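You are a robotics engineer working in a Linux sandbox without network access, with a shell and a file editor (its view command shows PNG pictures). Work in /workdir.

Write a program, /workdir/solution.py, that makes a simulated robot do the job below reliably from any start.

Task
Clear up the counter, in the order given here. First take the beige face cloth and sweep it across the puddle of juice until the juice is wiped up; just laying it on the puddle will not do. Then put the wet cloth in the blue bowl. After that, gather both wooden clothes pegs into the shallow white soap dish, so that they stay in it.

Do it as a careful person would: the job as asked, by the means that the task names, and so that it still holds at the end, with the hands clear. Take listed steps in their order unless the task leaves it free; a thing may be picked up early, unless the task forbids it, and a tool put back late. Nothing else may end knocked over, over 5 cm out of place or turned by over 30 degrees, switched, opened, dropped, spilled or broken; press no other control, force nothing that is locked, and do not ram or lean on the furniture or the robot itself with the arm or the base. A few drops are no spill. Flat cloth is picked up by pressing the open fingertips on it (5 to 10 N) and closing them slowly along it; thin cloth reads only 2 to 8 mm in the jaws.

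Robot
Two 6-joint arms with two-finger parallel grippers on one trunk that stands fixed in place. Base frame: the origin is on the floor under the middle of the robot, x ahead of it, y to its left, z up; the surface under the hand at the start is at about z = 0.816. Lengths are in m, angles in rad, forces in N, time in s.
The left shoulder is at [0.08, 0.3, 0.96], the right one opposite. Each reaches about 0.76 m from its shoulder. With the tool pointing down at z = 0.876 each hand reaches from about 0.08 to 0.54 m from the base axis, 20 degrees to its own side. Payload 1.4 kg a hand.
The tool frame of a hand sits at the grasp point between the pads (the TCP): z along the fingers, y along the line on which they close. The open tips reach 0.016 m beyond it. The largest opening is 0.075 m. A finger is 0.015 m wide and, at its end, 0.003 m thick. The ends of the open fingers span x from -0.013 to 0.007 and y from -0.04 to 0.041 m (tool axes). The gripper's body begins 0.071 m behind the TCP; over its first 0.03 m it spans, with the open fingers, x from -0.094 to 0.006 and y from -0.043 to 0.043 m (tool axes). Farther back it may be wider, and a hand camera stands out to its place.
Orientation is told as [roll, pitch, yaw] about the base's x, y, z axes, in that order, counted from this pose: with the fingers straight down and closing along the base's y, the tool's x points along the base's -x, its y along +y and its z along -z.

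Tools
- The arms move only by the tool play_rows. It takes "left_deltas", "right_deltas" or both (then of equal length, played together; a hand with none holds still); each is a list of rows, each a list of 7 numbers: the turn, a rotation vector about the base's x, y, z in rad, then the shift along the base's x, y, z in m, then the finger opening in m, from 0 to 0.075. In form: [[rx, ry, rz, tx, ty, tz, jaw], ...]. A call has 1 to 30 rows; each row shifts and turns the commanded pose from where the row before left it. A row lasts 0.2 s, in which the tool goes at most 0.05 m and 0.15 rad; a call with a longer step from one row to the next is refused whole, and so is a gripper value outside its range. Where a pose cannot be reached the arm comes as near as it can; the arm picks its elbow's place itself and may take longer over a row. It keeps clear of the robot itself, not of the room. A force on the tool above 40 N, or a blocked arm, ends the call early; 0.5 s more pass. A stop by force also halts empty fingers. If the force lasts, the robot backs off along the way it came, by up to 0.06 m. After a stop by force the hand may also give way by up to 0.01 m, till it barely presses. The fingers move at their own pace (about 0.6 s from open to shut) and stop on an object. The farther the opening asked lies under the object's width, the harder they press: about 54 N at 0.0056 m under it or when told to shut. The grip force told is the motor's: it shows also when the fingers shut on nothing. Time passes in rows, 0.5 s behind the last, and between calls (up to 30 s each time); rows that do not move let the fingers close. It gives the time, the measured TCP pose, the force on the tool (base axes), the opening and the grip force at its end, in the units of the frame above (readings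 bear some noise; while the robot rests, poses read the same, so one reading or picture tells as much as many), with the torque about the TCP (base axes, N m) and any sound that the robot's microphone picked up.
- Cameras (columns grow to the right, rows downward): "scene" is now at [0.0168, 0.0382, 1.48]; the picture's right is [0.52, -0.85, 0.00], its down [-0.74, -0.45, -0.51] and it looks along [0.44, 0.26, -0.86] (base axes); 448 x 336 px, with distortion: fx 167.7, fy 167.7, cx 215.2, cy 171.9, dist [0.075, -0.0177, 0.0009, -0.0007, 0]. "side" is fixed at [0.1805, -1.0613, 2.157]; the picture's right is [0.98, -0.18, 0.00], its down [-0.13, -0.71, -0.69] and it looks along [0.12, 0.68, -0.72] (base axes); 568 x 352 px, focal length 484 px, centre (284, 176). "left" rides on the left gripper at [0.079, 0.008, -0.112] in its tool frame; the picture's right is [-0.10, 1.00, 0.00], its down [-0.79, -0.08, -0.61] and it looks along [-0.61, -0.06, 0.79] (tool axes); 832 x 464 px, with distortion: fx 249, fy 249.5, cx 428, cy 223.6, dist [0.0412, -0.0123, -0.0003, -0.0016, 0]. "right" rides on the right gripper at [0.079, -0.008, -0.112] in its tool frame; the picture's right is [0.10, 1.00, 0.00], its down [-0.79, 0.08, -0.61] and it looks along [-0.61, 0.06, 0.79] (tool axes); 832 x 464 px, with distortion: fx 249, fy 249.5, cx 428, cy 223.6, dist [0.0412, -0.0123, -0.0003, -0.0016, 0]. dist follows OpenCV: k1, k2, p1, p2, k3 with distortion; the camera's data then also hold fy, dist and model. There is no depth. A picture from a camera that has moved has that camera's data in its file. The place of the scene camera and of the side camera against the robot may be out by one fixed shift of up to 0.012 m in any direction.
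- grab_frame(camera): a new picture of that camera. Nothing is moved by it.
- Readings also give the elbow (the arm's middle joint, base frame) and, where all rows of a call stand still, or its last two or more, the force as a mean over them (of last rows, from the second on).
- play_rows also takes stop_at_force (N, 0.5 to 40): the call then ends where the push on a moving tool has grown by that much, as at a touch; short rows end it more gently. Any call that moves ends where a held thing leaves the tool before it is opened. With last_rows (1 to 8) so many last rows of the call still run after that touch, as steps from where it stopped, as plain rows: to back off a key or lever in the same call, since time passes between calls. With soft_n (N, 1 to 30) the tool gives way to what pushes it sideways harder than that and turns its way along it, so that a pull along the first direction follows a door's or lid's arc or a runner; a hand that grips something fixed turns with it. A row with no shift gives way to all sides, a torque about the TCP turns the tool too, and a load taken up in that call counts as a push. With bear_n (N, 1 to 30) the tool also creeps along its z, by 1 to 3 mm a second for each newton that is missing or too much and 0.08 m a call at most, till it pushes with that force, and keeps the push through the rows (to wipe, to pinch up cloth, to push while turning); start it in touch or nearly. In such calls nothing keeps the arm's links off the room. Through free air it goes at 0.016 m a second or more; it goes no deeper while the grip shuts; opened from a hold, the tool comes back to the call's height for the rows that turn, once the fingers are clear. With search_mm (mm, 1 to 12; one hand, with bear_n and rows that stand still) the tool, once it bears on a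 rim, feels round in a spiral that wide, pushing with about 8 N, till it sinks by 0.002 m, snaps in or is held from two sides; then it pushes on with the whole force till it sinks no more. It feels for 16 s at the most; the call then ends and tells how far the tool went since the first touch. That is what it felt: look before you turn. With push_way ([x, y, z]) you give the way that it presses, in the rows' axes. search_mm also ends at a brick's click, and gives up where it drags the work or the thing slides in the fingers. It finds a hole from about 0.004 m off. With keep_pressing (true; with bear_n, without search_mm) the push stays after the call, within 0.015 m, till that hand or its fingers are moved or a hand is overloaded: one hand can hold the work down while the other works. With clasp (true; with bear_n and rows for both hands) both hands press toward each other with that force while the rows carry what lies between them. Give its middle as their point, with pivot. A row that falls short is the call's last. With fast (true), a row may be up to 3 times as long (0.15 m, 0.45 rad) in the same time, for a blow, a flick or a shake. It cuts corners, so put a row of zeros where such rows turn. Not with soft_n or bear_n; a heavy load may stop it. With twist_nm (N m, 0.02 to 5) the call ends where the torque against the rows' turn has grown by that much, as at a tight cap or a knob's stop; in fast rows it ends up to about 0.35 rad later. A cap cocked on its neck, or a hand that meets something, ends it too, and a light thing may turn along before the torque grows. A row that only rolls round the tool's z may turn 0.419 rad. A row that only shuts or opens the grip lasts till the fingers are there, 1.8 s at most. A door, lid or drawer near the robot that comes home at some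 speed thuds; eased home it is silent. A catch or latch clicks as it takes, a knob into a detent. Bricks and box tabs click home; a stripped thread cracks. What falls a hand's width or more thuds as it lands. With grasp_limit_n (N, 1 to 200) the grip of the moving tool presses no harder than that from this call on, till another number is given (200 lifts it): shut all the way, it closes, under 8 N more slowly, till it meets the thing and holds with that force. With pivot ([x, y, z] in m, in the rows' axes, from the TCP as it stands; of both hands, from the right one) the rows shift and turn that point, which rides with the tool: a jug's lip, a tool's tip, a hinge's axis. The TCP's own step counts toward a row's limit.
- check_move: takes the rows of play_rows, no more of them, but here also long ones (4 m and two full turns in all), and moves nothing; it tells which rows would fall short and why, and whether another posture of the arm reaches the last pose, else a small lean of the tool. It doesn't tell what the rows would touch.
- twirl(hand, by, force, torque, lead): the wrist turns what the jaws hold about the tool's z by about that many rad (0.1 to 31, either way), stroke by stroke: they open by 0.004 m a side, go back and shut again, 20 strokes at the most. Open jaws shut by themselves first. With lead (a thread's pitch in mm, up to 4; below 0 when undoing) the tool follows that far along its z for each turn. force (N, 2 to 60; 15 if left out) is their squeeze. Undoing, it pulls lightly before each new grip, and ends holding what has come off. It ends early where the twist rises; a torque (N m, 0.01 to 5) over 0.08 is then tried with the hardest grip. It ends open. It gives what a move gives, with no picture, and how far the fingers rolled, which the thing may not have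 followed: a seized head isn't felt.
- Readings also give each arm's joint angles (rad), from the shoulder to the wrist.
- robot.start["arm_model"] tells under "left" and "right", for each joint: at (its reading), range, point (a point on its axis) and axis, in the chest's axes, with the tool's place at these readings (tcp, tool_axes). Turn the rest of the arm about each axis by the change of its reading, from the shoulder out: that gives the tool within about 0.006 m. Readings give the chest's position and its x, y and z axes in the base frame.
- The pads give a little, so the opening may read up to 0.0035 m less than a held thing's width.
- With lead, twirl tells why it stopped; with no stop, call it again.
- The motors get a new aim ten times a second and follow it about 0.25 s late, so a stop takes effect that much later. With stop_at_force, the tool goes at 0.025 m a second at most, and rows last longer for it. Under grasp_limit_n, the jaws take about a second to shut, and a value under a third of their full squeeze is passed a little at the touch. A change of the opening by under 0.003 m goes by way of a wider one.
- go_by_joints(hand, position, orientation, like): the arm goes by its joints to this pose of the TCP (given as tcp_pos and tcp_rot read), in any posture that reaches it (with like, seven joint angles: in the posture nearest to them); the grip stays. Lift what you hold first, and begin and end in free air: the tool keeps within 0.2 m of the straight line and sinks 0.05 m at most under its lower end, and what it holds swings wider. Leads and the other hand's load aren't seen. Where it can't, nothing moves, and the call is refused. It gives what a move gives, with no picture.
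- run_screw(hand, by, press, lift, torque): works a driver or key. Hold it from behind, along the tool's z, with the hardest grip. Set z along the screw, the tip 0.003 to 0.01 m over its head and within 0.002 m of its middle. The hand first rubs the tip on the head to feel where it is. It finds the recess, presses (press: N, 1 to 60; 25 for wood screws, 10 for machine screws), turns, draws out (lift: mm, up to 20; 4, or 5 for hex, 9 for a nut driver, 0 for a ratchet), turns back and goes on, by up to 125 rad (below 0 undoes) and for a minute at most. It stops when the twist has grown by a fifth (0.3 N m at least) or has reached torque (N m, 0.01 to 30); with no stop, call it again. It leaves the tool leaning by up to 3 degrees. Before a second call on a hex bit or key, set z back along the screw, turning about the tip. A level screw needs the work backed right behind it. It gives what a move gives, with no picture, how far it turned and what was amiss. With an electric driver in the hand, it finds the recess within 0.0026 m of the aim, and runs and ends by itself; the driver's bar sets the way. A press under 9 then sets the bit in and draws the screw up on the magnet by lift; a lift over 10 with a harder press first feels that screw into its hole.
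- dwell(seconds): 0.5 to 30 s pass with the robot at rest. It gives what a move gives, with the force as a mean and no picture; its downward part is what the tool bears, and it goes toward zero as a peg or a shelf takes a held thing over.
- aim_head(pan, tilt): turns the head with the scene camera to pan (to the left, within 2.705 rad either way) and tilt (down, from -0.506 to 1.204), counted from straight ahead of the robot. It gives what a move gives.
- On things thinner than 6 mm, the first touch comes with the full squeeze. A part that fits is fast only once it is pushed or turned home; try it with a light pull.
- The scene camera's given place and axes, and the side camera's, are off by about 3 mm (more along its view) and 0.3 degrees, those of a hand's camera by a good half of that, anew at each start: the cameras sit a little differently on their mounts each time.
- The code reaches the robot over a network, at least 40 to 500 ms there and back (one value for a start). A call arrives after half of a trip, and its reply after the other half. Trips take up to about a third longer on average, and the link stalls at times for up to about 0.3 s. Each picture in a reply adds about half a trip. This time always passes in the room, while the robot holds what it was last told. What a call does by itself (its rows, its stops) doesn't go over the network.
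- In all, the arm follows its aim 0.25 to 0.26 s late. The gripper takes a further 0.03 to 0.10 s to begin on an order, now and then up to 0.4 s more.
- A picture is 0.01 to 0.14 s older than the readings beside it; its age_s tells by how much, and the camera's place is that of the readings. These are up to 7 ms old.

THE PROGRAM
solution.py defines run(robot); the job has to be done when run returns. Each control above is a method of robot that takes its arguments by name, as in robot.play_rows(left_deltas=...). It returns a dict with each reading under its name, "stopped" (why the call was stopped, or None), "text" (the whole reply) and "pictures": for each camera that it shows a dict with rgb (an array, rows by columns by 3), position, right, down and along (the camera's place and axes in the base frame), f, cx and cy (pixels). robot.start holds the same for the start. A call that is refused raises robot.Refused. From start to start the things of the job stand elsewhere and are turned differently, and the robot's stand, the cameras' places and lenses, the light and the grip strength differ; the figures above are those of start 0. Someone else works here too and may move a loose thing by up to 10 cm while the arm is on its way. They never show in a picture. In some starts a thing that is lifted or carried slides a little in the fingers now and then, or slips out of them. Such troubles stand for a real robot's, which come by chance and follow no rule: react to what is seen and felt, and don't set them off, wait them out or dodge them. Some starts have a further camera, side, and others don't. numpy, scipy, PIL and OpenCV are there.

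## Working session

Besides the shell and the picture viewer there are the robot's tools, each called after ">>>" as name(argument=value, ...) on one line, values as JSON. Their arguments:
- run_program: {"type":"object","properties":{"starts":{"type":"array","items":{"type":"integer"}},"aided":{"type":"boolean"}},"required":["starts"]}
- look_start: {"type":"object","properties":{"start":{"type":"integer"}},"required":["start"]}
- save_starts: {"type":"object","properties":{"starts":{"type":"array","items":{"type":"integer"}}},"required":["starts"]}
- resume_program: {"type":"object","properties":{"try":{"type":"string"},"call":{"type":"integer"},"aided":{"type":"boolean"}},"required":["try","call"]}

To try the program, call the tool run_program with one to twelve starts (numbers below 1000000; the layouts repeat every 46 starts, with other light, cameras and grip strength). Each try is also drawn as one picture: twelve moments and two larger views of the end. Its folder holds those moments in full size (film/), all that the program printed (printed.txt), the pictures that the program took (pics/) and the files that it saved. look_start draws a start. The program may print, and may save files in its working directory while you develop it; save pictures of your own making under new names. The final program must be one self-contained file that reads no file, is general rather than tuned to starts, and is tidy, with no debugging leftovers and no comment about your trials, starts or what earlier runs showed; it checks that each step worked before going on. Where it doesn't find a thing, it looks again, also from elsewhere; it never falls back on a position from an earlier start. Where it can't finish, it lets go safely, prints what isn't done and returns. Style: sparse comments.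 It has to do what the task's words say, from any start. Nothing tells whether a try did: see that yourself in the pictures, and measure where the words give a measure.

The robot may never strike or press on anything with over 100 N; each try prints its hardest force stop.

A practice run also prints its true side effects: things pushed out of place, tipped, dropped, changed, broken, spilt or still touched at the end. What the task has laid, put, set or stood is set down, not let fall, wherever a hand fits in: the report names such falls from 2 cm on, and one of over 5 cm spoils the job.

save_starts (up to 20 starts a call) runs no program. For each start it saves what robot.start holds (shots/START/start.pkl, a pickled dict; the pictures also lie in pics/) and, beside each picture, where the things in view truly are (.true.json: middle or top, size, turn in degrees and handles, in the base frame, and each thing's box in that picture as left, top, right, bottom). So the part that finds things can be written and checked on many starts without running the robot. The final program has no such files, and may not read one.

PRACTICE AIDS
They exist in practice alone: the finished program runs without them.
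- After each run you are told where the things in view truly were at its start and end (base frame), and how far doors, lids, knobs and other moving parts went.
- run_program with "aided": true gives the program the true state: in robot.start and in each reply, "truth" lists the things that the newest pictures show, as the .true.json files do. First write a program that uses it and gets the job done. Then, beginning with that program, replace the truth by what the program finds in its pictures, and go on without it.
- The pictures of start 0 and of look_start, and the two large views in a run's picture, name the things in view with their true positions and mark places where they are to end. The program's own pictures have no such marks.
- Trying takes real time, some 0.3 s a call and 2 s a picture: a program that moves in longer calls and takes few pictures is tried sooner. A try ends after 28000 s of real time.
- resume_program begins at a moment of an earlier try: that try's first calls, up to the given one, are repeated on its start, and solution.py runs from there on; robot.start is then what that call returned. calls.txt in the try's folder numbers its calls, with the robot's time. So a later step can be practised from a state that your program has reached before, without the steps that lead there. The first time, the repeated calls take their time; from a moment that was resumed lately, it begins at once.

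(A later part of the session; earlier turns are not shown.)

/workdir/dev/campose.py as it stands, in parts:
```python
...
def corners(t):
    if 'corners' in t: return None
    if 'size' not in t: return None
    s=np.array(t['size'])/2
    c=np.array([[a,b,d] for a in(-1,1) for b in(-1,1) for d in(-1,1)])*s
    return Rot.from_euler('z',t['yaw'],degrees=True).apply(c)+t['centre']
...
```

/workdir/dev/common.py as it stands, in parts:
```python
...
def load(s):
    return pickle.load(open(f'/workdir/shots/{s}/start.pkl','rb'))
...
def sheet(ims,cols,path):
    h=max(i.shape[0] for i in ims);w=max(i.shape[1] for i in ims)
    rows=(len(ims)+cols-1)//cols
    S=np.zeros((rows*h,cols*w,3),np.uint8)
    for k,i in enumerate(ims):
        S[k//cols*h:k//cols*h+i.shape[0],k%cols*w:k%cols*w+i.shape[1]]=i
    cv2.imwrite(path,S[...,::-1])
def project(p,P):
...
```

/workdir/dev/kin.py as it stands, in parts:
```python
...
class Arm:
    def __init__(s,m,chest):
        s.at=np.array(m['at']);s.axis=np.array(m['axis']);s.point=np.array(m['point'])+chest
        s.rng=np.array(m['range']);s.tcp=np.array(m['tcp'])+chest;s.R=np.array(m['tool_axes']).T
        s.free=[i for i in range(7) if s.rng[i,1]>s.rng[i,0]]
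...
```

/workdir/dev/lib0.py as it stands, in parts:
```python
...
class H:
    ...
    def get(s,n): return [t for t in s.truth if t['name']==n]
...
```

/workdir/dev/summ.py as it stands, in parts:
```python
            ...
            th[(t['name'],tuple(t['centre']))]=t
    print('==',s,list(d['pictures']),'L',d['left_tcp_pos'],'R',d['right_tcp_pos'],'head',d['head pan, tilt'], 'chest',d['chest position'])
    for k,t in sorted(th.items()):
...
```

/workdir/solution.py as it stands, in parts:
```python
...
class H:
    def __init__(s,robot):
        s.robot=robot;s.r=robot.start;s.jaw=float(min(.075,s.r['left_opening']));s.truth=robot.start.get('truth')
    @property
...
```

View /workdir/dev/left.png

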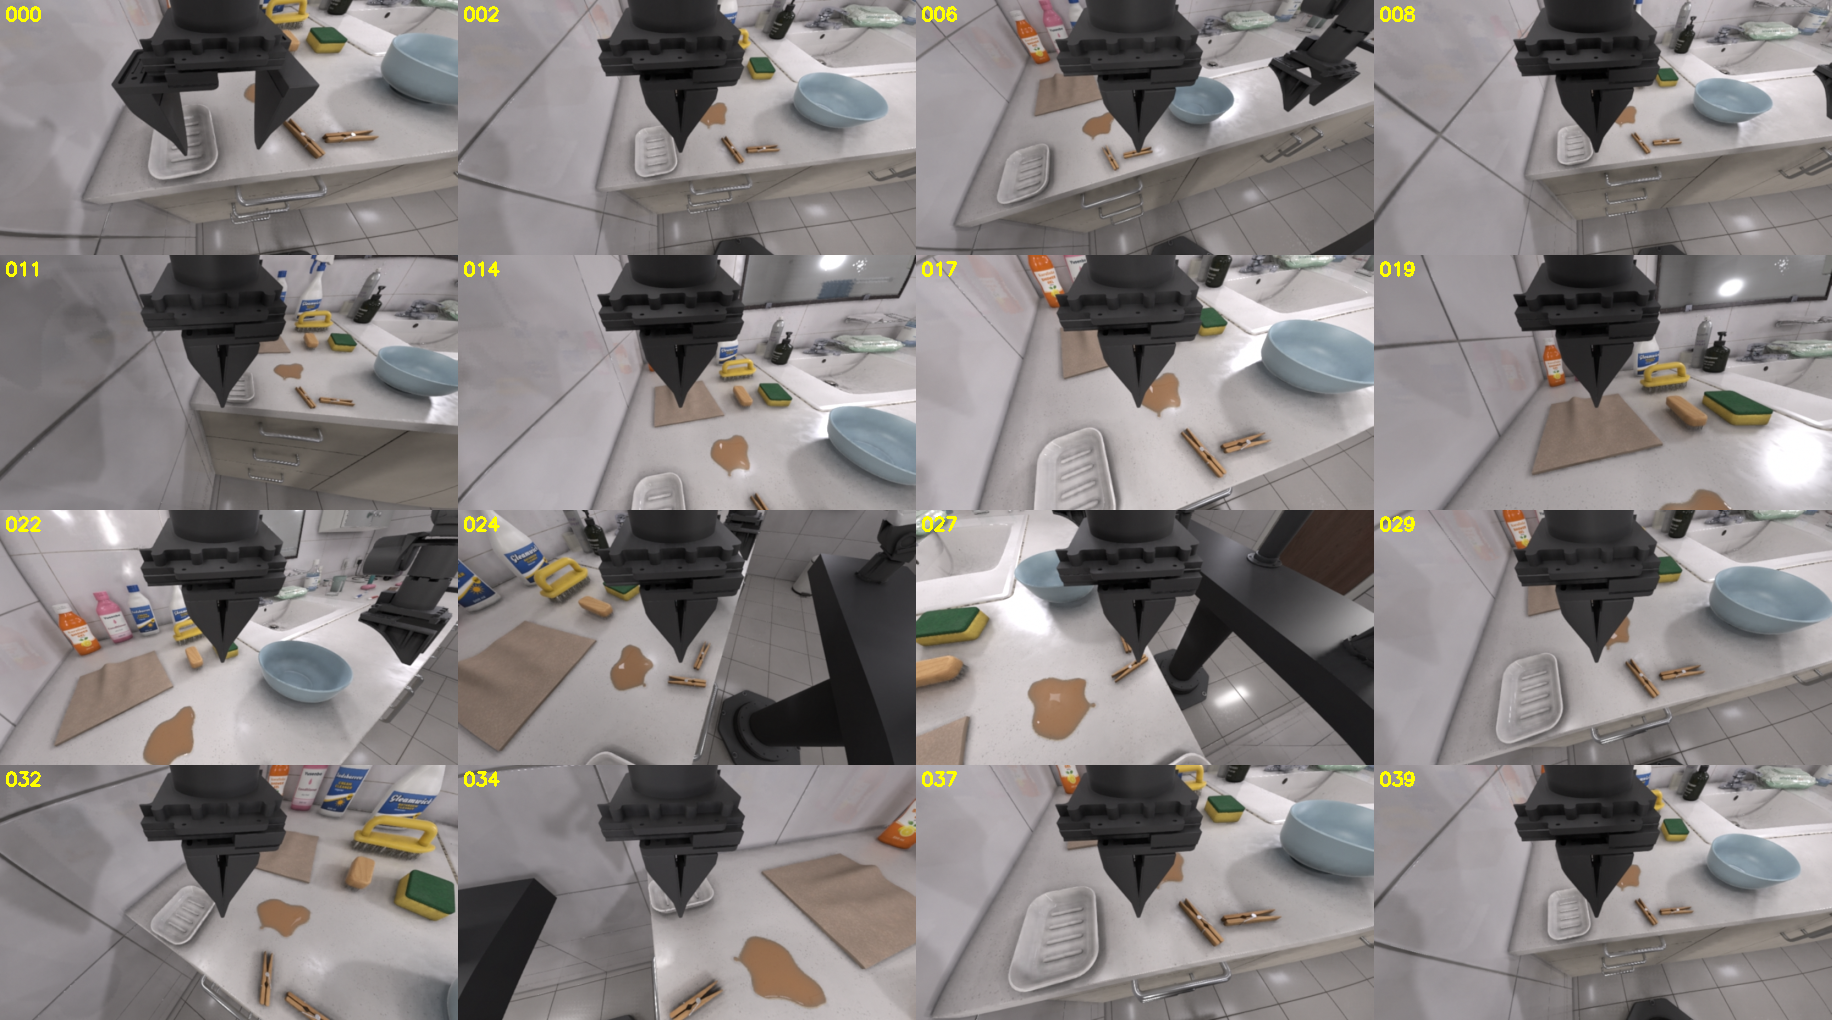

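```bash
cd /workdir/dev; cat > manh.py <<'E'
from common import *
from scipy.spatial.transform import Rotation as Rot
from scipy.optimize import least_squares
import campose
DOWN=np.diag([-1.,1.,-1.])
def rays(p,uv):
    K=np.array([[p['f'],0,p['cx']],[0,p.get('fy',p['f']),p['cy']],[0,0,1]])
    n=cv2.undistortPointsIter(np.asarray(uv,float).reshape(-1,1,2),K,np.array(p.get('dist',np.zeros(5)),float),None,None,(3,40,1e-9)).reshape(-1,2)
    return np.c_[n,np.ones(len(n))]@np.array([p['right'],p['down'],p['along']])
def segs(p,hand=True):
    g=cv2.cvtColor(p['rgb'],cv2.COLOR_RGB2GRAY)
    g=np.clip(g*(1.5*128/max(np.median(g),40))-50,0,255).astype(np.uint8)
    L=cv2.createLineSegmentDetector(cv2.LSD_REFINE_STD,0.8,0.6,1.0).detect(g)[0].reshape(-1,2,2)
    m=L.mean(1);ln=np.linalg.norm(L[:,0]-L[:,1],axis=1)
    ok=ln>18
    if hand: ok&=~((m[:,1]>170)&(np.abs(m[:,0]-425)<np.interp(m[:,1],[170,320,380,464],[80,215,190,130])))
    L=L[ok];ln=ln[ok]
    a=rays(p,L[:,0]);b=rays(p,L[:,1]);n=np.cross(a,b);n/=np.linalg.norm(n,axis=1)[:,None]
    return L,n,ln
def manh(n,ln):
    w=np.minimum(ln,150)
    g=np.radians(np.arange(-8,8.1,1.))
    G=np.stack(np.meshgrid(g,g,g,indexing='ij'),-1).reshape(-1,3)
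    Rs=Rot.from_rotvec(G).as_matrix()
    e=np.abs(np.einsum('kij,nj->kni',Rs,n)).min(2)
    sc=(np.exp(-.5*(e/.012)**2)*w).sum(1)*np.exp(-.5*(G**2).sum(1)/.2**2)
    r=Rot.from_rotvec(G[sc.argmax()])
    for s in (.012,.009,.006,.006,.006):
        m=r.apply(n);k=np.abs(m).argmin(1);e=m[np.arange(len(m)),k]
        J=np.cross(m,np.eye(3)[k]);W=w*np.exp(-.5*(e/s)**2)
        Hs=J.T@(J*W[:,None])
        r=Rot.from_rotvec(-np.linalg.solve(Hs+np.eye(3)*1,J.T@(W*e)))*r
    return r,np.linalg.eigvalsh(Hs),k,W/w
def frames(run):
    L=pickle.load(open(f'/workdir/runs/{run}/log.pkl','rb'));last=None
    for t,r in L:
        if 'left_tcp_pos' in r: last=r
        if 'left' in r.get('pictures',{}): yield r['pictures']['left'],last,r.get('truth')
if __name__=='__main__':
  np.set_printoptions(precision=1,suppress=True,linewidth=200)
  for run in ('007_start14','007_start9'):
    ims=[]
    for p,rd,tr in frames(run):
        L,n,ln=segs(p);r,ev,k,W=manh(n,ln)
        q=dict(p);tcp=np.array(rd['left_tcp_pos'])
        for a in('right','down','along'): q[a]=r.apply(p[a])
        q['position']=tcp+r.apply(p['position']-tcp)
        Rt=Rot.from_euler('xyz',rd['left_tcp_rot']).as_matrix()@DOWN
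        print(np.degrees(r.as_rotvec()),'tool',np.degrees(Rt.T@r.as_rotvec()),ev.round(),len(n),np.array(rd['left_joint angles']))
        im=p['rgb'].copy()
        for l,kk,ww in zip(L,k,W):
            if ww>.3: cv2.line(im,tuple(l[0].astype(int)),tuple(l[1].astype(int)),[(255,0,0),(0,255,0),(0,0,255)][kk],2)
        for t in tr:
            P=t.get('corners',[t['centre']])
            for uv in project(q,P): cv2.circle(im,tuple(np.clip(uv,-999,9999).astype(int)),4,(255,255,0),-1)
        ims.append(cv2.resize(im[::-1,::-1],None,fx=.55,fy=.55,interpolation=cv2.INTER_AREA))
    sheet(ims,4,'a.png');print()
E
python3 manh.py
```

```text
[ 1.4  0.9 -1.2] tool [-1.4  0.9  1.2] [ 207. 1411. 2592.] 212 [ 0.   0.5  0.   1.6  1.   1.6 -0. ]
[ 1.7  0.7 -1.1] tool [-1.7  0.7  1. ] [ 399. 1691. 2555.] 193 [ 0.   0.3  0.   1.4  1.4  1.6 -0. ]
[ 2.7 -0.3 -1. ] tool [-2.7  0.1  1. ] [ 654. 2048. 2747.] 255 [0.5 0.3 0.  1.3 1.5 1.6 0.4]
[ 2.1  0.8 -1.1] tool [-2.   0.8  1.3] [ 772. 1894. 2990.] 203 [ 0.  -0.   0.   1.7  1.4  1.6  0. ]
[ 1.4  1.3 -1. ] tool [-1.5  0.9  1.3] [ 576. 1140. 2132.] 163 [-0.3 -0.3  0.   2.   1.3  1.6 -0.1]
[ 2.   1.1 -0.4] tool [-1.7  1.1  1.1] [264. 758. 834.] 164 [-0.   0.5  0.   0.9  1.4  1.6  0. ]
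[ 2.2  0.5 -1. ] tool [-2.1  0.9  1. ] [ 395.  754. 1634.] 163 [ 0.1  0.8  0.   0.8  1.5  1.6 -0.1]
[ 2.3  1.1 -0.5] tool [-1.6  1.2  1.6] [ 135.  639. 1075.] 123 [0.  0.9 0.  0.7 1.  1.6 0. ]
[ 2.7  0.2 -0.4] tool [-2.   1.3  1.3] [ 853. 1175. 1372.] 206 [0.4 0.6 0.  1.  1.2 1.6 0. ]
[ 2.1  0.1 -1.3] tool [-0.9  1.9  1.3] [ 626.  845. 1749.] 182 [ 0.3  0.6  0.   1.1  1.4  1.6 -0.7]
[ 1.9 -0.3 -1. ] tool [0.2 2.  1. ] [ 339. 1023. 1986.] 171 [ 0.4  0.5  0.   1.5  1.2  1.6 -1.5]
[ 2.2  0.6 -1.4] tool [-2.1  0.8  1.4] [ 491. 1012. 2345.] 207 [0.1 0.6 0.  1.3 1.3 1.6 0. ]
[ 2.1  0.8 -1.4] tool [-2.2 -0.7  1.4] [ 290.  841. 1580.] 195 [0.1 0.5 0.  1.2 1.4 1.6 0.7]
[ 1.9  1.  -1.4] tool [-1.2 -1.8  1.4] [ 396.  758. 2134.] 132 [0.  0.4 0.  1.5 1.2 1.6 1.5]
[ 1.6  0.7 -0.9] tool [-1.5  0.8  0.9] [ 172.  755. 1988.] 204 [0.1 0.6 0.  1.4 1.1 1.6 0.1]
[ 1.8  0.6 -1.3] tool [-1.8  0.7  1.2] [ 393. 1919. 2526.] 197 [ 0.   0.3  0.   1.4  1.4  1.6 -0. ]

[ 0.1 -5.5 -0. ] tool [-0.1 -5.5 -0. ] [ 343.  639. 1130.] 172 [-0.   0.5  0.   1.6  1.1  1.6 -0. ]
[ 0.2 -5.7 -0.1] tool [-0.2 -5.7  0.1] [ 646. 1091. 1665.] 197 [ 0.   0.3  0.   1.4  1.4  1.6 -0. ]
[-2.4 -5.1  0. ] tool [ 1.4 -5.4 -0. ] [ 650. 1309. 2285.] 244 [0.5 0.3 0.  1.3 1.5 1.6 0.4]
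[ 0.2 -5.8 -0.2] tool [-0.2 -5.8  0.2] [ 760. 1682. 1967.] 211 [ 0.  -0.   0.   1.7  1.4  1.6  0. ]
[ 1.8 -5.5 -0.2] tool [-0.3 -5.8  0.2] [ 736. 1201. 2107.] 173 [-0.3 -0.3  0.   2.   1.3  1.6 -0. ]
[ 0.3 -5.5  0.3] tool [-0.4 -5.5 -0.1] [ 360.  863. 1187.] 186 [-0.   0.5  0.   0.9  1.4  1.6 -0. ]
[ 0.4 -6.1  4.5] tool [-1.5 -6.  -4.5] [ 165.  486. 1081.] 203 [ 0.1  0.8  0.   0.8  1.5  1.6 -0.1]
[-0.1 -5.2 -0.9] tool [ 0.5 -5.3  0.7] [ 251.  727. 1407.] 157 [0.  0.9 0.  0.7 1.  1.6 0. ]
[-1.8 -4.7  0. ] tool [-0.3 -5.   0.1] [ 602.  813. 1298.] 240 [0.4 0.6 0.  1.  1.2 1.6 0. ]
[-1.7 -5.3 -0.1] tool [-3.8 -4.2  0.2] [ 593.  935. 1729.] 199 [ 0.3  0.6  0.   1.1  1.4  1.6 -0.7]
[-2.  -5.2  0.2] tool [-5.5 -0.7 -0.2] [ 445.  764. 2056.] 190 [ 0.4  0.5  0.   1.5  1.2  1.6 -1.4]
[-0.5 -5.7 -0.2] tool [-0.2 -5.7  0.1] [ 510.  761. 1050.] 203 [0.1 0.6 0.  1.3 1.3 1.6 0. ]
[ 0.1 -5.6 -0.2] tool [ 3.6 -4.4  0.2] [ 382.  803. 1304.] 146 [0.1 0.5 0.  1.2 1.4 1.6 0.8]
[ 0.1 -5.5 -0.2] tool [ 5.4 -0.6  0.2] [ 478.  684. 2089.] 148 [0.  0.4 0.  1.5 1.2 1.6 1.5]
[-0.4 -5.4  0.1] tool [-0.1 -5.4 -0.1] [341. 381. 722.] 151 [0.1 0.6 0.  1.4 1.1 1.6 0. ]
[-0.1 -5.8 -0.2] tool [-0.  -5.8  0.3] [ 680. 1143. 2046.] 196 [0.  0.3 0.  1.4 1.4 1.6 0. ]
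```

View /workdir/dev/a.png

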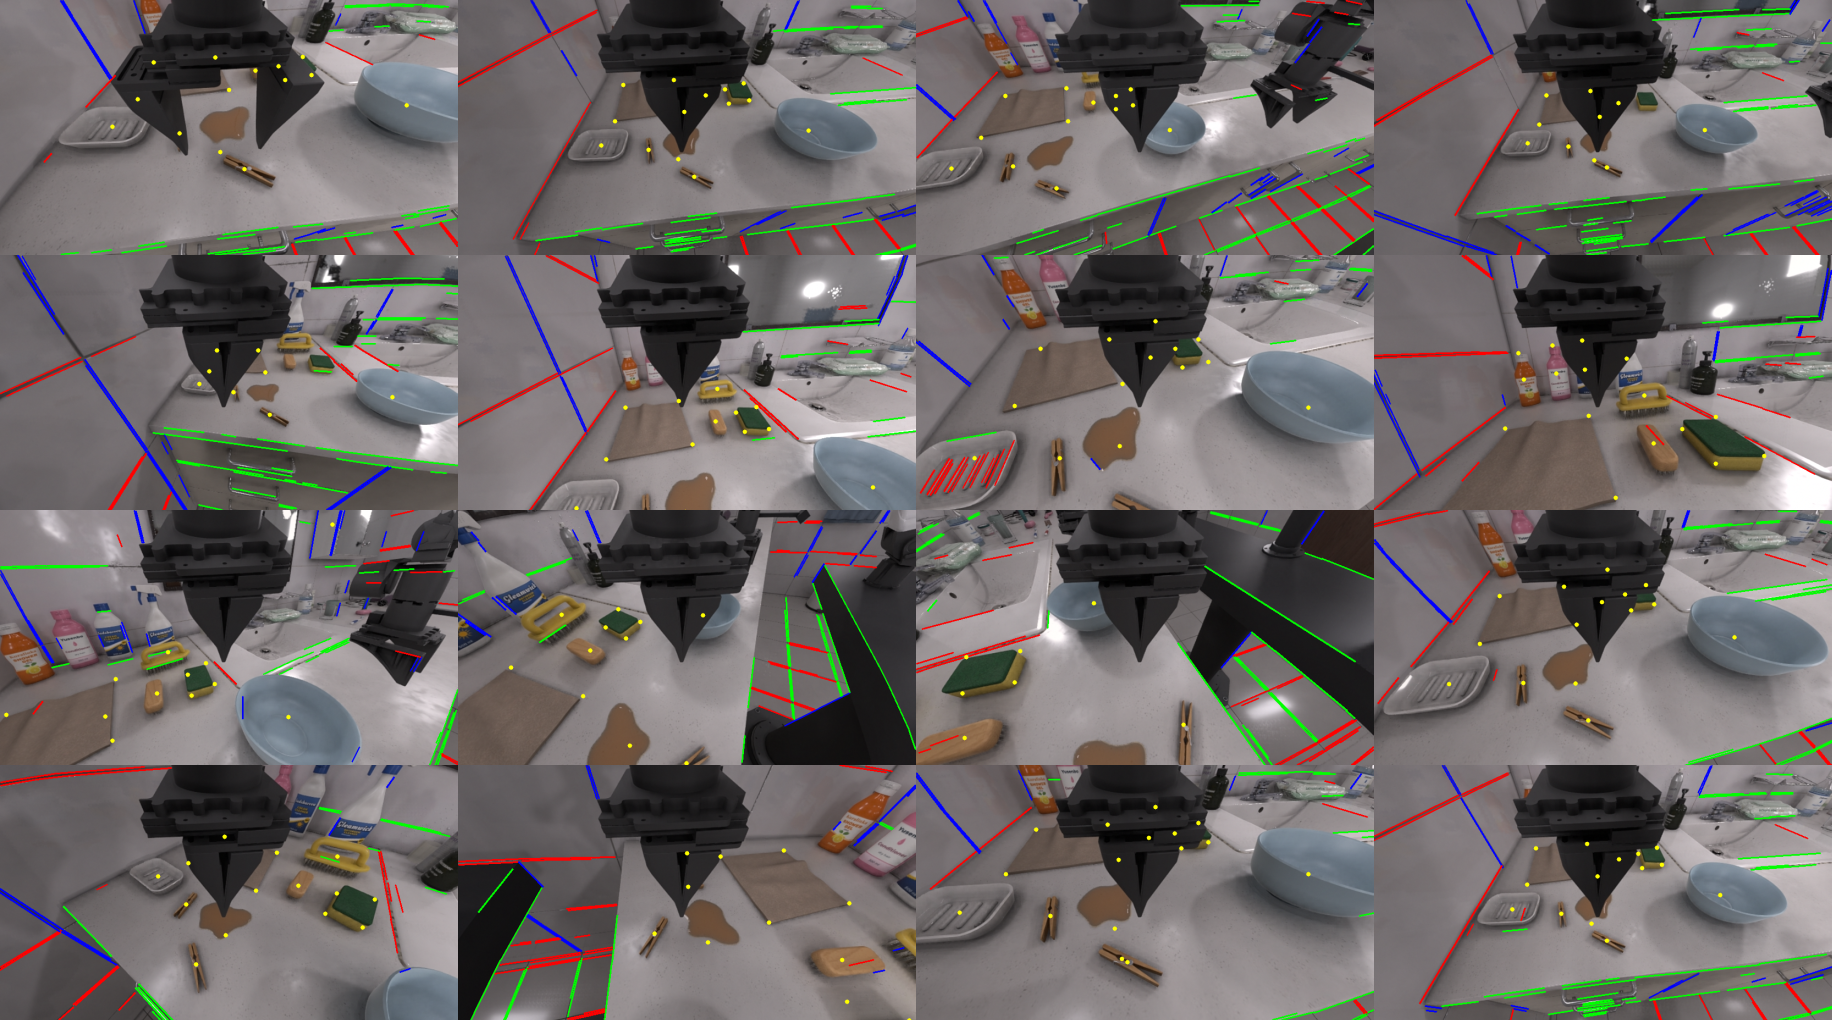

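```bash
cd /workdir/dev; cat > m2.py <<'E'
from manh import *
from campose import corners
np.set_printoptions(precision=1,suppress=True,linewidth=200)
def shift(p,rd,tr):
    L,n,ln=segs(p);r,ev,k,W=manh(n,ln)
    q=dict(p);tcp=np.array(rd['left_tcp_pos'])
    for a in('right','down','along'): q[a]=r.apply(p[a])
    q['position']=tcp+r.apply(p['position']-tcp)
    T=[t for t in tr if t['name']=='clothes peg' and 'box' in t and t['box'][0]>0 and t['box'][2]<832 and t['box'][1]>0]
    if len(T)<2: return r,None,None
    def f(x):
        qq=dict(q);qq['position']=q['position']+x;out=[]
        for t in T:
            uv=project(qq,corners(t));out+=list(np.r_[uv.min(0),uv.max(0)]-t['box'])
        return np.array(out)
    s=least_squares(f,np.zeros(3))
    return r,s.x,np.abs(s.fun).mean()
A=[]
for s in range(52):
    d=load(s);tr=json.load(open(f'/workdir/shots/{s}/pics/000_left.true.json'))['things']
    r,x,e=shift(d['pictures']['left'],d,tr)
    if x is not None: A.append(np.r_[np.degrees(r.as_rotvec()),x*1e3,e])
A=np.array(A);print(A[:14]);print(A.mean(0),A.std(0),np.abs(A).max(0));print(np.corrcoef(A[:,:6].T)[:3,3:])
for run in ('007_start14','007_start2','007_start5'):
    print(run)
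    for p,rd,tr in frames(run):
        r,x,e=shift(p,rd,tr)
        if x is not None: print(np.degrees(r.as_rotvec()),x*1e3,round(e,1),np.array(rd['left_tcp_pos'])*100,np.degrees(rd['left_tcp_rot']).round())
E
python3 m2.py
```

```text
[[-1.3 -4.1 -1.7 -2.2 -1.3  0.1  0.7]
 [-1.1  0.4 -3.1 -1.5 -2.2 -0.7  0.6]
 [-0.6  2.   1.   1.6  0.  -3.8  0.4]
 [-0.8 -2.3  1.5 -3.2 -1.2 -0.   0.6]
 [-1.3  1.3  0.1 -0.3  0.1  1.3  0.6]
 [-1.2 -2.7 -0.1  1.2  0.2 -1.9  0.7]
 [-1.5 -4.3 -1.9 -1.9  1.2 -0.1  0.3]
 [-1.   1.6 -0.7 -1.9  0.7  3.6  1.7]
 [-1.7  0.1  2.3  3.6  1.7  1.4  2. ]
 [ 1.8 -2.3 -4.5 -0.8  0.3 -0.1  0.5]
 [-0.5  3.5 -0.8  0.1  0.6  4.4  1.5]
 [ 1.4  0.9 -1.2 -1.7  0.8  0.6  0.8]
 [-0.9  2.2  1.   1.4  0.8 -0.5  0.6]
 [-0.8  0.6  6.5 -0.9 -0.8 -1.3  2.1]]
[-0.3 -0.3 -0.1 -0.1  0.7  0.4  1.5] [1.3 2.2 2.3 1.8 2.2 2.2 2. ] [ 2.8  4.5  6.5  4.2  9.6  6.8 11. ]
[[ 0.   0.5  0.2]
 [-0.   0.1  0.2]
 [-0.  -0.3 -0.3]]
007_start14
007_start2
007_start5
```

```bash
cd /workdir/dev; cat > col.py <<'E'
from manh import *
np.set_printoptions(precision=2,suppress=True,linewidth=200)
def fix(p,rd):
    L,n,ln=segs(p);r,ev,k,W=manh(n,ln)
    q=dict(p);tcp=np.array(rd['left_tcp_pos'])
    for a in('right','down','along'): q[a]=r.apply(p[a])
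    q['position']=tcp+r.apply(p['position']-tcp);return q
ims=[]
def feat(q):
    t=top(q,.82,x0=.3,x1=.92,y0=-.22,y1=.62,res=.002).astype(np.float32)
    l=np.log(cv2.GaussianBlur(t,(0,0),.8)+8)
    roi=l[130:260,80:360].reshape(-1,3);roi=roi[roi.mean(1)>np.percentile(roi.mean(1),50)]
    l=l-np.median(roi,0)
    warm=l[...,0]-l[...,2];gr=l[...,1]-(l[...,0]+l[...,2])/2
    return t,warm,gr,l.mean(-1)
for run in ('007_start14','007_start2','007_start5','007_start9'):
    F=list(frames(run))
    for i in (3,5):
        p,rd,tr=F[i];t,warm,gr,lum=feat(fix(p,rd))
        ims.append(t.astype(np.uint8))
        ims.append(cv2.applyColorMap(np.clip((warm+.4)/1.4*255,0,255).astype(np.uint8),cv2.COLORMAP_TURBO)[...,::-1])
        if i==5:
            T={x['name']:x for x in tr}
            def at(P):
                r,c=int((.92-P[0])/.002),int((.62-P[1])/.002);return np.array([np.median(a[r-3:r+4,c-3:c+4]) for a in(warm,gr,lum)])
            c=np.array(T['face cloth']['centre'])
            print(run,'cloth',at(c+[-.08,0,0]),'pud',at(c+[-.215,-.09,0]),'brush',at(c+[0,-.2,0]))
sheet(ims,4,'a.png')
E
python3 col.py
```

```text
007_start14 cloth [ 0.19 -0.01 -0.33] pud [ 0.5   0.01 -0.43] brush [ 0.54  0.05 -0.66]
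007_start2 cloth [ 0.2  -0.01 -0.33] pud [ 0.53  0.01 -0.42] brush [ 0.53  0.04 -0.55]
007_start5 cloth [ 0.2  -0.   -0.32] pud [ 0.48  0.01 -0.36] brush [ 0.53  0.05 -0.64]
007_start9 cloth [ 0.19 -0.   -0.36] pud [ 0.54  0.02 -0.49] brush [ 0.53  0.04 -0.31]
```

View /workdir/dev/a.png

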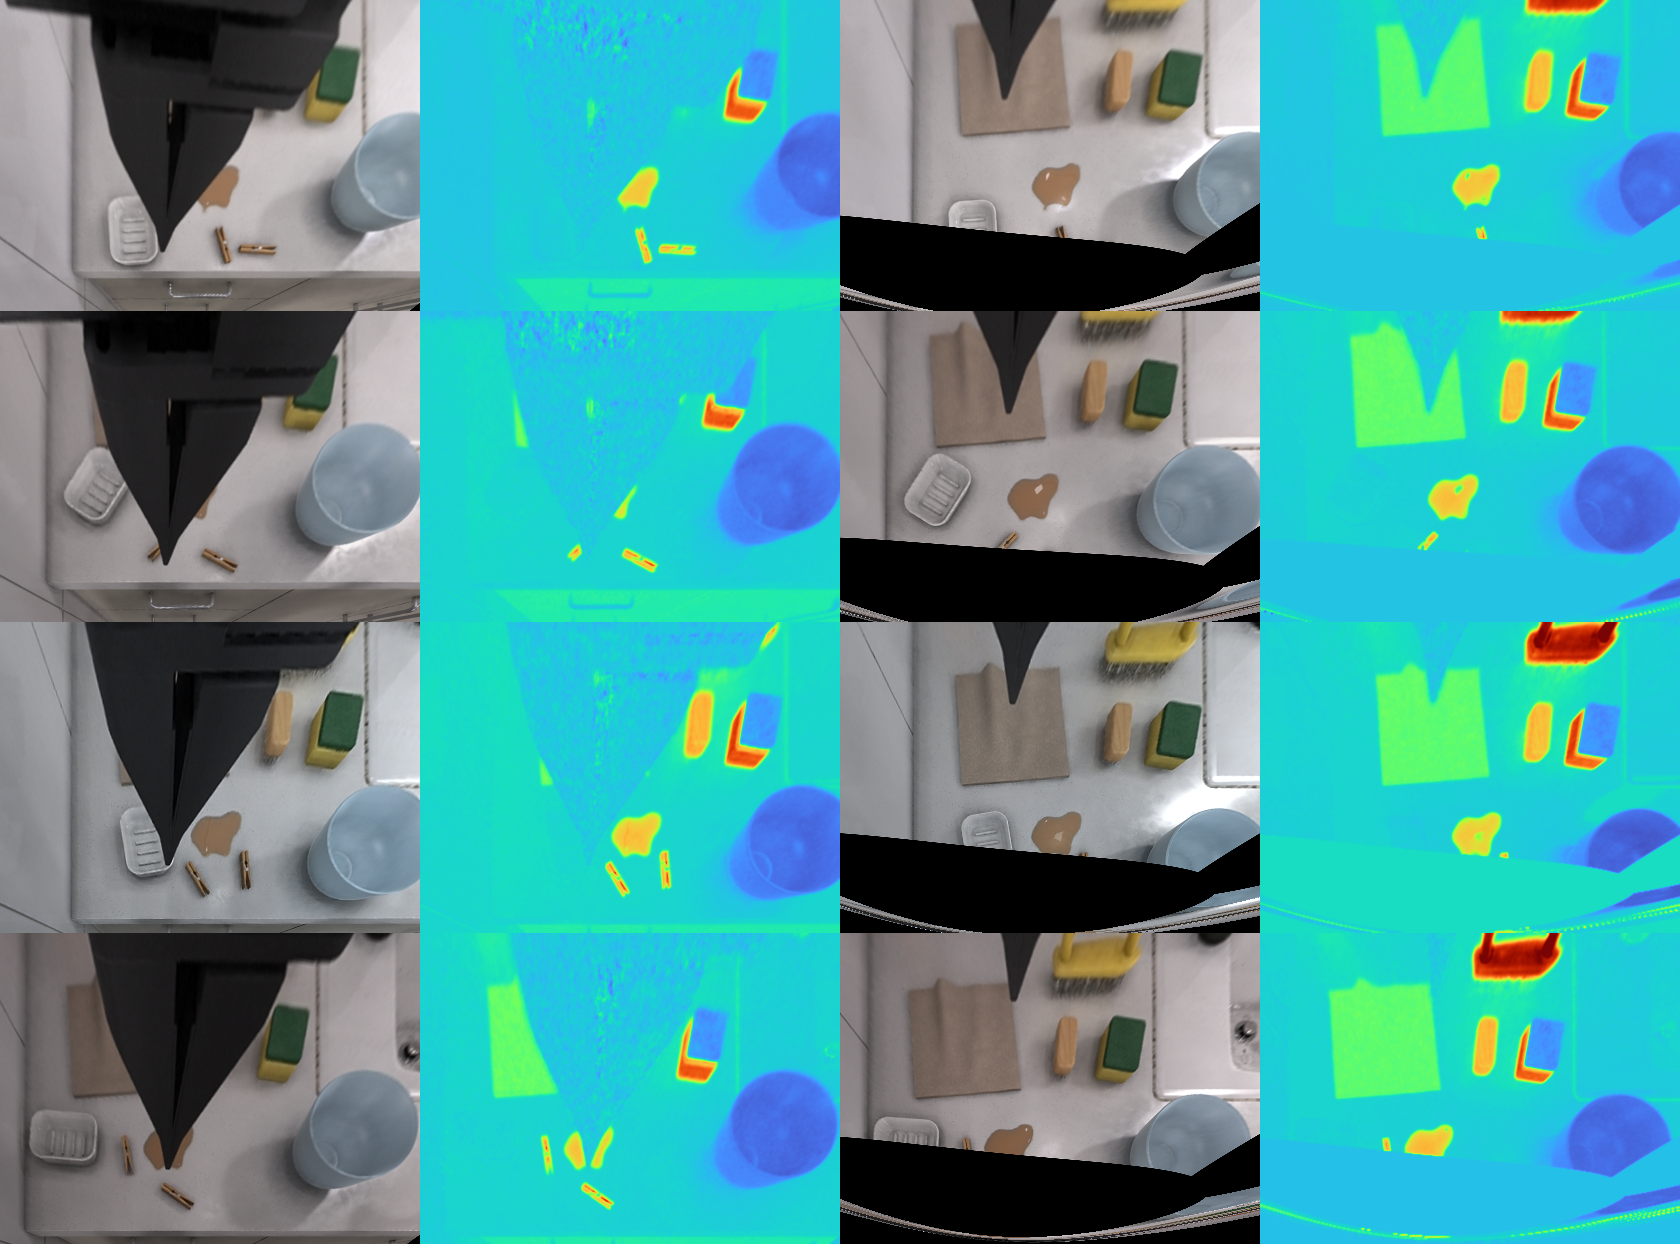

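```bash
cd /workdir; mkdir -p src; cat > src/a_base.py <<'E'
"""Wipe up the juice with the face cloth, put the cloth in the bowl, then the pegs in the soap dish.

The left arm does the work and its camera does the measuring. The wrist's angle error is
read off the room's straight edges, and things are found in plan views of the counter.
"""
from dataclasses import dataclass
from itertools import product

import cv2
import numpy as np
from scipy.spatial.transform import Rotation

COUNTER = 0.816
TIP = 0.017
PEG_LENGTH, PEG_WIDTH, PEG_HEIGHT = 0.072, 0.012, 0.010
DISH_HALF, DISH_CORNER, DISH_HEIGHT = np.array([0.0625, 0.045]), 0.026, 0.024
BOWL_RADIUS, BOWL_HEIGHT = 0.084, 0.071
WORK_AREA = (0.28, 0.98, -0.32, 0.68)
DOWN = np.diag([-1.0, 1.0, -1.0])
UP = np.array([0.0, 0.0, 1.0])
deg = np.radians
norm = np.linalg.norm


class GiveUp(Exception):
    pass


def turn(vector):
    return cv2.Rodrigues(np.array(vector, float))[0]


def turn_between(start, end):
    return Rotation.from_matrix(end @ start.T).as_rotvec()


def heading(angle):
    return np.array([np.cos(angle), np.sin(angle)])


def at(xy, height):
    return np.array([xy[0], xy[1], COUNTER + height])


def attitude(yaw, lean=0.0, bank=0.0):
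    """Tool rotation: the camera faces along yaw, lean swings the fingers that way, bank to the left."""
    return turn([0, 0, yaw]) @ turn([bank, 0, 0]) @ turn([0, -lean, 0]) @ DOWN


def hand_parts(opening):
    """Corner points of the two fingers and of the palm, in the tool frame."""
    half = opening / 2
    sections = [(0.016, -0.013, 0.003), (-0.035, -0.036, 0.016), (-0.071, -0.094, 0.023)]
    finger = np.array([(x, half + y, z) for z, back, thick in sections
                       for x in (back, 0.007) for y in (0, thick)])
    palm = np.array(list(product((-0.094, 0.006), (-0.044, 0.044), (-0.071, -0.101))))
    return finger, finger * [1, -1, 1], palm


class Arm:
    """Kinematics, with the joint ranges narrowed so that every accepted pose has some room."""

    def __init__(self, model, chest):
        limits = np.array(model["range"])
        self.joints = np.flatnonzero(limits[:, 1] > limits[:, 0])
        self.rest = np.array(model["at"])[self.joints]
        self.points = np.array(model["point"])[self.joints] + chest
        axes = np.array(model["axis"])[self.joints]
        self.axes = axes / norm(axes, axis=1)[:, None]
        self.tcp = np.array(model["tcp"]) + chest
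        self.rot = Rotation.from_matrix(np.array(model["tool_axes"]).T).as_matrix()
        self.low = limits[self.joints, 0] + [0.1, 0.1, 0.3, 0.04, 0.1, 0.08]
        self.high = limits[self.joints, 1] - [0.1, 0.1, 0.1, 0.04, 0.1, 0.08]

    def forward(self, q):
        rot, shift, points, axes = np.eye(3), np.zeros(3), [], []
        for point, axis, angle in zip(self.points, self.axes, q - self.rest):
            points.append(rot @ point + shift)
            axes.append(rot @ axis)
            rot = rot @ turn(axis * angle)
            shift = points[-1] - rot @ point
        return rot @ self.tcp + shift, rot @ self.rot, np.array(points), np.array(axes)

    def solve(self, pos, rot):
        q = self.rest.copy()
        for _ in range(25):
            now, now_rot, points, axes = self.forward(q)
            error = np.r_[pos - now, 0.3 * turn_between(now_rot, rot)]
            if norm(error) < 3e-4:
                return q
            jacobian = np.c_[np.cross(axes, now - points), 0.3 * axes].T
            step = np.linalg.solve(jacobian.T @ jacobian + 2e-5 * np.eye(6), jacobian.T @ error)
            q = np.clip(q + step / max(1.0, np.abs(step).max() / 0.5), self.low, self.high)
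        return None

    def bearing(self, pos):
        return np.arctan2(pos[1] - self.points[0, 1], pos[0] - self.points[0, 0])


class Camera:
    def __init__(self, picture):
        self.rgb = np.ascontiguousarray(picture["rgb"], np.uint8)
        self.position = np.array(picture["position"], float)
        self.axes = np.array([picture[key] for key in ("right", "down", "along")], float)
        self.focal = np.array([picture["f"], picture.get("fy", picture["f"])])
        self.centre = np.array([picture["cx"], picture["cy"]])
        self.dist = np.array(picture.get("dist", np.zeros(5)), float)

    def project(self, points):
        local = (np.asarray(points) - self.position) @ self.axes.T
        flat = local[..., :2] / np.maximum(local[..., 2:], 1e-3)
        x, y = flat[..., 0], flat[..., 1]
        k1, k2, p1, p2, k3 = self.dist
        r2 = np.minimum(x * x + y * y, 4.0)
        radial = 1 + r2 * (k1 + r2 * (k2 + r2 * k3))
        bent = np.stack([x * radial + 2 * p1 * x * y + p2 * (r2 + 2 * x * x),
                         y * radial + p1 * (r2 + 2 * y * y) + 2 * p2 * x * y], -1)
        return np.clip(bent * self.focal + self.centre, -5000, 5000)

    def rays(self, pixels):
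        matrix = np.diag([*self.focal, 1.0])
        matrix[:2, 2] = self.centre
        flat = cv2.undistortPoints(np.array(pixels, float).reshape(-1, 1, 2), matrix, self.dist)
        return np.c_[flat.reshape(-1, 2), np.ones(len(flat))] @ self.axes

    def outline(self, points):
        mask = np.zeros(self.rgb.shape[:2], np.uint8)
        cv2.fillConvexPoly(mask, cv2.convexHull(self.project(points).round().astype(np.int32)), 1)
        return mask > 0

    def edge_planes(self, hidden):
        """Normals of the planes through the camera and each straight edge, and the edges' lengths."""
        grey = cv2.cvtColor(self.rgb, cv2.COLOR_RGB2GRAY)
        grey = np.clip(grey * (192 / max(np.median(grey), 40)) - 50, 0, 255).astype(np.uint8)
        lines = cv2.createLineSegmentDetector(cv2.LSD_REFINE_STD, 0.8, 0.6, 1.0).detect(grey)[0]
        if lines is None:
            return np.zeros((0, 3)), np.zeros(0)
        lines = lines.reshape(-1, 2, 2)
        length = norm(lines[:, 0] - lines[:, 1], axis=1)
        column, row = np.clip(lines.mean(1), 0, np.array(grey.shape[::-1]) - 1).astype(int).T
        keep = (length > 18) & ~hidden[row, column]
        normals = np.cross(self.rays(lines[:, 0]), self.rays(lines[:, 1]))[keep]
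        return normals / norm(normals, axis=1)[:, None], np.minimum(length[keep], 150)


class WristError:
    """Offsets of the three wrist joints that make the room's edges run along the base axes."""

    def __init__(self):
        self.offsets = np.zeros(3)
        self.samples = []

    def add(self, normals, weights, wrist_axes):
        self.samples = self.samples[:3] + self.samples[3:][-8:] + [(normals, weights, wrist_axes)]
        if len(self.samples) <= 3:
            grid = np.array(list(product(deg(np.arange(-9.0, 9.1)), repeat=3)))
            score = np.zeros(len(grid))
            for normals, weights, axes in self.samples:
                turns = Rotation.from_rotvec(grid @ axes).as_matrix().astype(np.float32)
                miss = np.abs(turns @ normals.T.astype(np.float32)).min(1)
                score += np.exp(-0.5 * (miss / 0.012) ** 2) @ weights
            self.offsets = grid[np.argmax(score * np.exp(-0.5 * (norm(grid, axis=1) / 0.25) ** 2))]
        for spread in (0.012, 0.009, 0.007, 0.007):
            matrix, gradient = np.eye(3), np.zeros(3)
            for normals, weights, axes in self.samples:
                turned = normals @ turn(self.offsets @ axes).T
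                nearest = np.eye(3)[np.abs(turned).argmin(1)]
                miss = (turned * nearest).sum(1)
                jacobian = np.cross(turned, nearest) @ axes.T
                weighted = jacobian.T * weights * np.exp(-0.5 * (miss / spread) ** 2)
                matrix += weighted @ jacobian
                gradient += weighted @ miss
            self.offsets = self.offsets - np.linalg.solve(matrix, gradient)

    def rotation(self, wrist_axes):
        return turn(self.offsets @ wrist_axes)


def disc(size):
    size = int(size) | 1
    return cv2.getStructuringElement(cv2.MORPH_ELLIPSE, (size, size))


def morph(mask, operation, size):
    return cv2.morphologyEx(mask.astype(np.uint8), operation, disc(size)) > 0


def grow(mask, size):
    return morph(mask, cv2.MORPH_DILATE, size)


def blobs(mask, least):
    count, labels, stats, _ = cv2.connectedComponentsWithStats(mask.astype(np.uint8))
    order = sorted(range(1, count), key=lambda label: -stats[label, cv2.CC_STAT_AREA])
    return [labels == label for label in order if stats[label, cv2.CC_STAT_AREA] >= least]


def depth_inside(mask):
    return cv2.distanceTransform(np.pad(mask, 1).astype(np.uint8), cv2.DIST_L2, 5)[1:-1, 1:-1]


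class View:
    """A picture as log brightness, warmth (red over blue) and yellowness, with the hand masked out."""

    def __init__(self, camera, hidden, cast=None):
        self.camera, self.hidden = camera, hidden
        red, green, blue = np.log(cv2.GaussianBlur(camera.rgb.astype(np.float32), (0, 0), 0.6) + 8).transpose(2, 0, 1)
        self.layers = np.dstack([(red + green + blue) / 3, red - blue, green - (red + blue) / 2, ~hidden])
        if cast is None:
            plan = self.plan(0, cell=0.004)
            bright = plan.seen & (plan.light >= np.median(plan.light[plan.seen]))
            cast = np.median(plan.warm[bright]), np.median(plan.yellow[bright])
        self.cast = cast
        self.layers[..., 1:3] -= cast

    def plan(self, height, area=WORK_AREA, cell=0.002):
        return Plan(self, height, area, cell)


class Plan:
    """A view resampled on a level plane: rows run along x, columns along y."""

    def __init__(self, view, height, area, cell):
        self.cell = cell
        self.xs, self.ys = np.arange(area[0], area[1], cell), np.arange(area[2], area[3], cell)
        self.xy = np.dstack(np.meshgrid(self.xs, self.ys, indexing="ij"))
        points = np.dstack([self.xy, np.full(self.xy.shape[:2], COUNTER + height)])
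        self.pixels = view.camera.project(points).astype(np.float32)
        self.light, self.warm, self.yellow, seen = self.sample(view.layers).transpose(2, 0, 1).copy()
        self.seen = seen > 0.99

    def sample(self, image):
        return cv2.remap(image.astype(np.float32), self.pixels, None, cv2.INTER_LINEAR)

    def cells(self, length):
        return max(1, round(length / self.cell))

    def blobs(self, mask, area):
        return blobs(mask, area / self.cell ** 2)


def around(xy, reach):
    return xy[0] - reach, xy[0] + reach, xy[1] - reach, xy[1] + reach


class Hand:
    """Moves the left hand in true poses and takes its pictures."""

    def __init__(self, robot):
        self.robot, self.reading = robot, robot.start
        self.arm = Arm(robot.start["arm_model"]["left"], np.array(robot.start["chest position"]))
        self.error = WristError()
        self.jaw = float(np.clip(self.opening, 0, 0.075))
        self.cast = None
        self.steady = True

    @property
    def pos(self):
        return np.array(self.reading["left_tcp_pos"], float)

    @property
    def read_rot(self):
        return Rotation.from_euler("xyz", self.reading["left_tcp_rot"]).as_matrix() @ DOWN

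    @property
    def wrist_axes(self):
        return self.arm.forward(np.array(self.reading["left_joint angles"])[self.arm.joints])[3][3:]

    @property
    def rot(self):
        return self.error.rotation(self.wrist_axes) @ self.read_rot

    @property
    def opening(self):
        return self.reading["left_opening"]

    def aim(self, pos, rot):
        """The rotation to ask for so that the tool truly has rot, or None where it is out of reach."""
        asked = self.error.rotation(self.wrist_axes).T @ rot
        q = self.arm.solve(pos, asked)
        if q is None:
            return None
        return self.error.rotation(self.arm.forward(q)[3][3:]).T @ rot

    def leaned(self, pos, rot):
        """Rot, leaned away from the shoulder as little as it takes to reach pos."""
        side = np.r_[heading(self.arm.bearing(pos) - np.pi / 2), 0]
        for lean in deg(np.arange(0, 80, 2)):
            if self.aim(pos, turn(side * lean) @ rot) is not None:
                return turn(side * lean) @ rot
        raise GiveUp("a place is out of reach")

    def play(self, rows, **options):
        for first in range(0, len(rows), 30):
            part = [[float(value) for value in row] for row in rows[first:first + 30]]
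            self.reading = self.robot.play_rows(left_deltas=part, **options)
            self.jaw = part[-1][6]
            if self.reading["stopped"]:
                return False
        return True

    def path(self, poses, step=0.03, jaw=None, **options):
        """Go through the poses in straight lines, leaning wherever the reach calls for it."""
        jaw = self.jaw if jaw is None else jaw
        pos, rot, asked, rows = self.pos, self.rot, self.read_rot, []
        for goal, goal_rot in poses:
            start, swing = pos, turn_between(rot, goal_rot)
            count = int(max(1, np.ceil(norm(goal - start) / step), np.ceil(norm(swing) / 0.11)))
            for part in np.arange(1, count + 1) / count:
                point = start + part * (goal - start)
                wanted = self.aim(point, self.leaned(point, turn(part * swing) @ rot))
                delta = np.r_[turn_between(asked, wanted), point - pos]
                pieces = int(np.ceil(norm(delta[:3]) / 0.14 + 1e-9))
                rows += [[*delta / pieces, jaw]] * pieces
                pos, asked = point, wanted
            rot = goal_rot
        return self.play(rows, **options)

    def move(self, pos, rot=None, **options):
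        return self.path([(np.array(pos), self.rot if rot is None else rot)], **options)

    def set_jaw(self, opening):
        return self.play([[0] * 6 + [opening]] * 2)

    def view(self, picture, learn=True):
        camera = Camera(picture)
        hidden = np.zeros(camera.rgb.shape[:2], bool)
        barrel = np.array(list(product((-0.075, -0.013), (-0.031, 0.031), (-0.09, -0.16))))
        for part in (*hand_parts(self.opening), barrel):
            hidden |= camera.outline(self.pos + part @ self.read_rot.T)
        hidden = grow(hidden, 13)
        if learn:
            self.error.add(*camera.edge_planes(hidden), self.wrist_axes)
        fix = self.error.rotation(self.wrist_axes)
        camera.position = self.pos + fix @ (camera.position - self.pos)
        camera.axes = camera.axes @ fix.T
        return View(camera, hidden, self.cast)

    def look(self, learn=True):
        return self.view(self.robot.grab_frame(camera="left")["pictures"]["left"], learn)
E
cat > dev/wrap.py <<'E'


import pickle as _pk, traceback as _tb
_LOG=[];_TXT=[]
def note(*a): _TXT.append(' '.join(str(np.round(x,4)) if isinstance(x,(np.ndarray,float,np.floating)) else str(x) for x in a))
class _Rec:
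    def __init__(s,r): s._r=r;s.start=r.start;s.Refused=r.Refused;_LOG.append(('start',{},r.start))
    def __getattr__(s,n):
        f=getattr(s._r,n)
        def g(**k):
            r=f(**k)
            lite=dict(r);lite['pictures']={c:{a:b for a,b in p.items() if a!='rgb'}|{'png':cv2.imencode('.jpg',p['rgb'],[1,97,cv2.IMWRITE_JPEG_SAMPLING_FACTOR,cv2.IMWRITE_JPEG_SAMPLING_FACTOR_444])[1].tobytes()} for c,p in r.get('pictures',{}).items()}
            _LOG.append((n,k,lite))
            st=[x.name for x in _tb.extract_stack()[:-1] if x.filename.endswith('solution.py') or x.filename=='<string>']
            if 'left_tcp_pos' in r:
                extra=[l[:110] for l in r['text'].split('\n') if not l.startswith(('time_s','left_','right_','chest','head','left joints','right joints'))]
                note(len(_LOG)-1,r['time_s'],'/'.join(st[-4:]),r['left_tcp_pos'],np.degrees(r['left_tcp_rot']).round(),'F',r['left_wrist_force'],'jaw',r['left_opening'],r['left_finger_force'],extra or '')
            else: note(len(_LOG)-1,n,k if n=='grab_frame' else '','/'.join(st[-4:]))
            return r
        return g
_run=run
def run(robot):
    try: _run(_Rec(robot))
    finally:
        _pk.dump(_LOG,open('log.pkl','wb'));open('notes.txt','w').write('\n'.join(_TXT)+'\n')
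E
cat > dev/e4.py <<'E'


def run(robot):
    h=Hand(robot);h.view(robot.start['pictures']['left'])
    def pic(*c):
        for x in c: robot.grab_frame(camera=x)
    h.move(h.pos+[0,0,.06],jaw=0)
    h.move([.385,.22,1.08],attitude(0,deg(18)));h.look()
    h.move([.52,.3,1.05],attitude(0,deg(30)));h.look();note(np.degrees(h.error.offsets))
    T=robot.start['truth'];c=np.array([t for t in T if t['name']=='face cloth'][0]['centre']);b=np.array([t for t in T if t['name']=='small plastic bowl'][0]['centre'])
    pud=c[:2]+[-.215,-.09]
    R=attitude(0,deg(39));g=np.array([c[0],c[1]-.005])
    while h.aim(at(g,.03),R) is None: g[0]-=.002
    note('g',g)
    h.move(at(g-[.015,0],.08),R,jaw=.06);h.move(at(g,.03),R,step=.015);h.look()
    h.move(at(g,TIP-.006),R,step=.008);pic('left')
    rows=[[0,0.02,0,0,0,-.002,.06]]*2
    h.play(rows);pic('left')
    h.play([[0]*6+[j] for j in np.linspace(.052,0,8)]);pic('left')
    h.move(at(g-[.02,0],.08),R,step=.015);pic('left')
    h.move(at([pud[0]+.08,g[1]],.25),R,step=.02);pic('left','side')
    h.move(at(pud+[.08,0],.25),R,step=.02);pic('left','side')
    Rw=attitude(h.arm.bearing(pud)/2,deg(22))
    h.move(at(pud+[.07,0],.04),Rw,step=.015);pic('left','side')
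    h.move(at(pud+[.07,0],TIP+.002),Rw,step=.01)
    h.move(at(pud+[-.04,0],TIP+.002),Rw,step=.01);pic('left','side')
    h.move(at(pud+[0,0],.26),Rw,step=.02)
    h.move(at(pud+[-.06,.13],.27),attitude(0,deg(20)),step=.02);pic('left','side','scene')
    h.move(at(b,.31),attitude(h.arm.bearing(b),deg(30)),step=.02);pic('left','side','scene')
    for z in (.24,.18,.12,.07):
        h.move(at(b,z),attitude(h.arm.bearing(b),deg(20)),step=.012);pic('left','side')
    h.set_jaw(.03);h.move(at(b,.17));pic('left','side')
    h.move([.385,.22,1.08],attitude(0,deg(18)),jaw=0);h.look()
E
cat src/a_base.py dev/e4.py dev/wrap.py > solution.py
```

```text
(no output)
```

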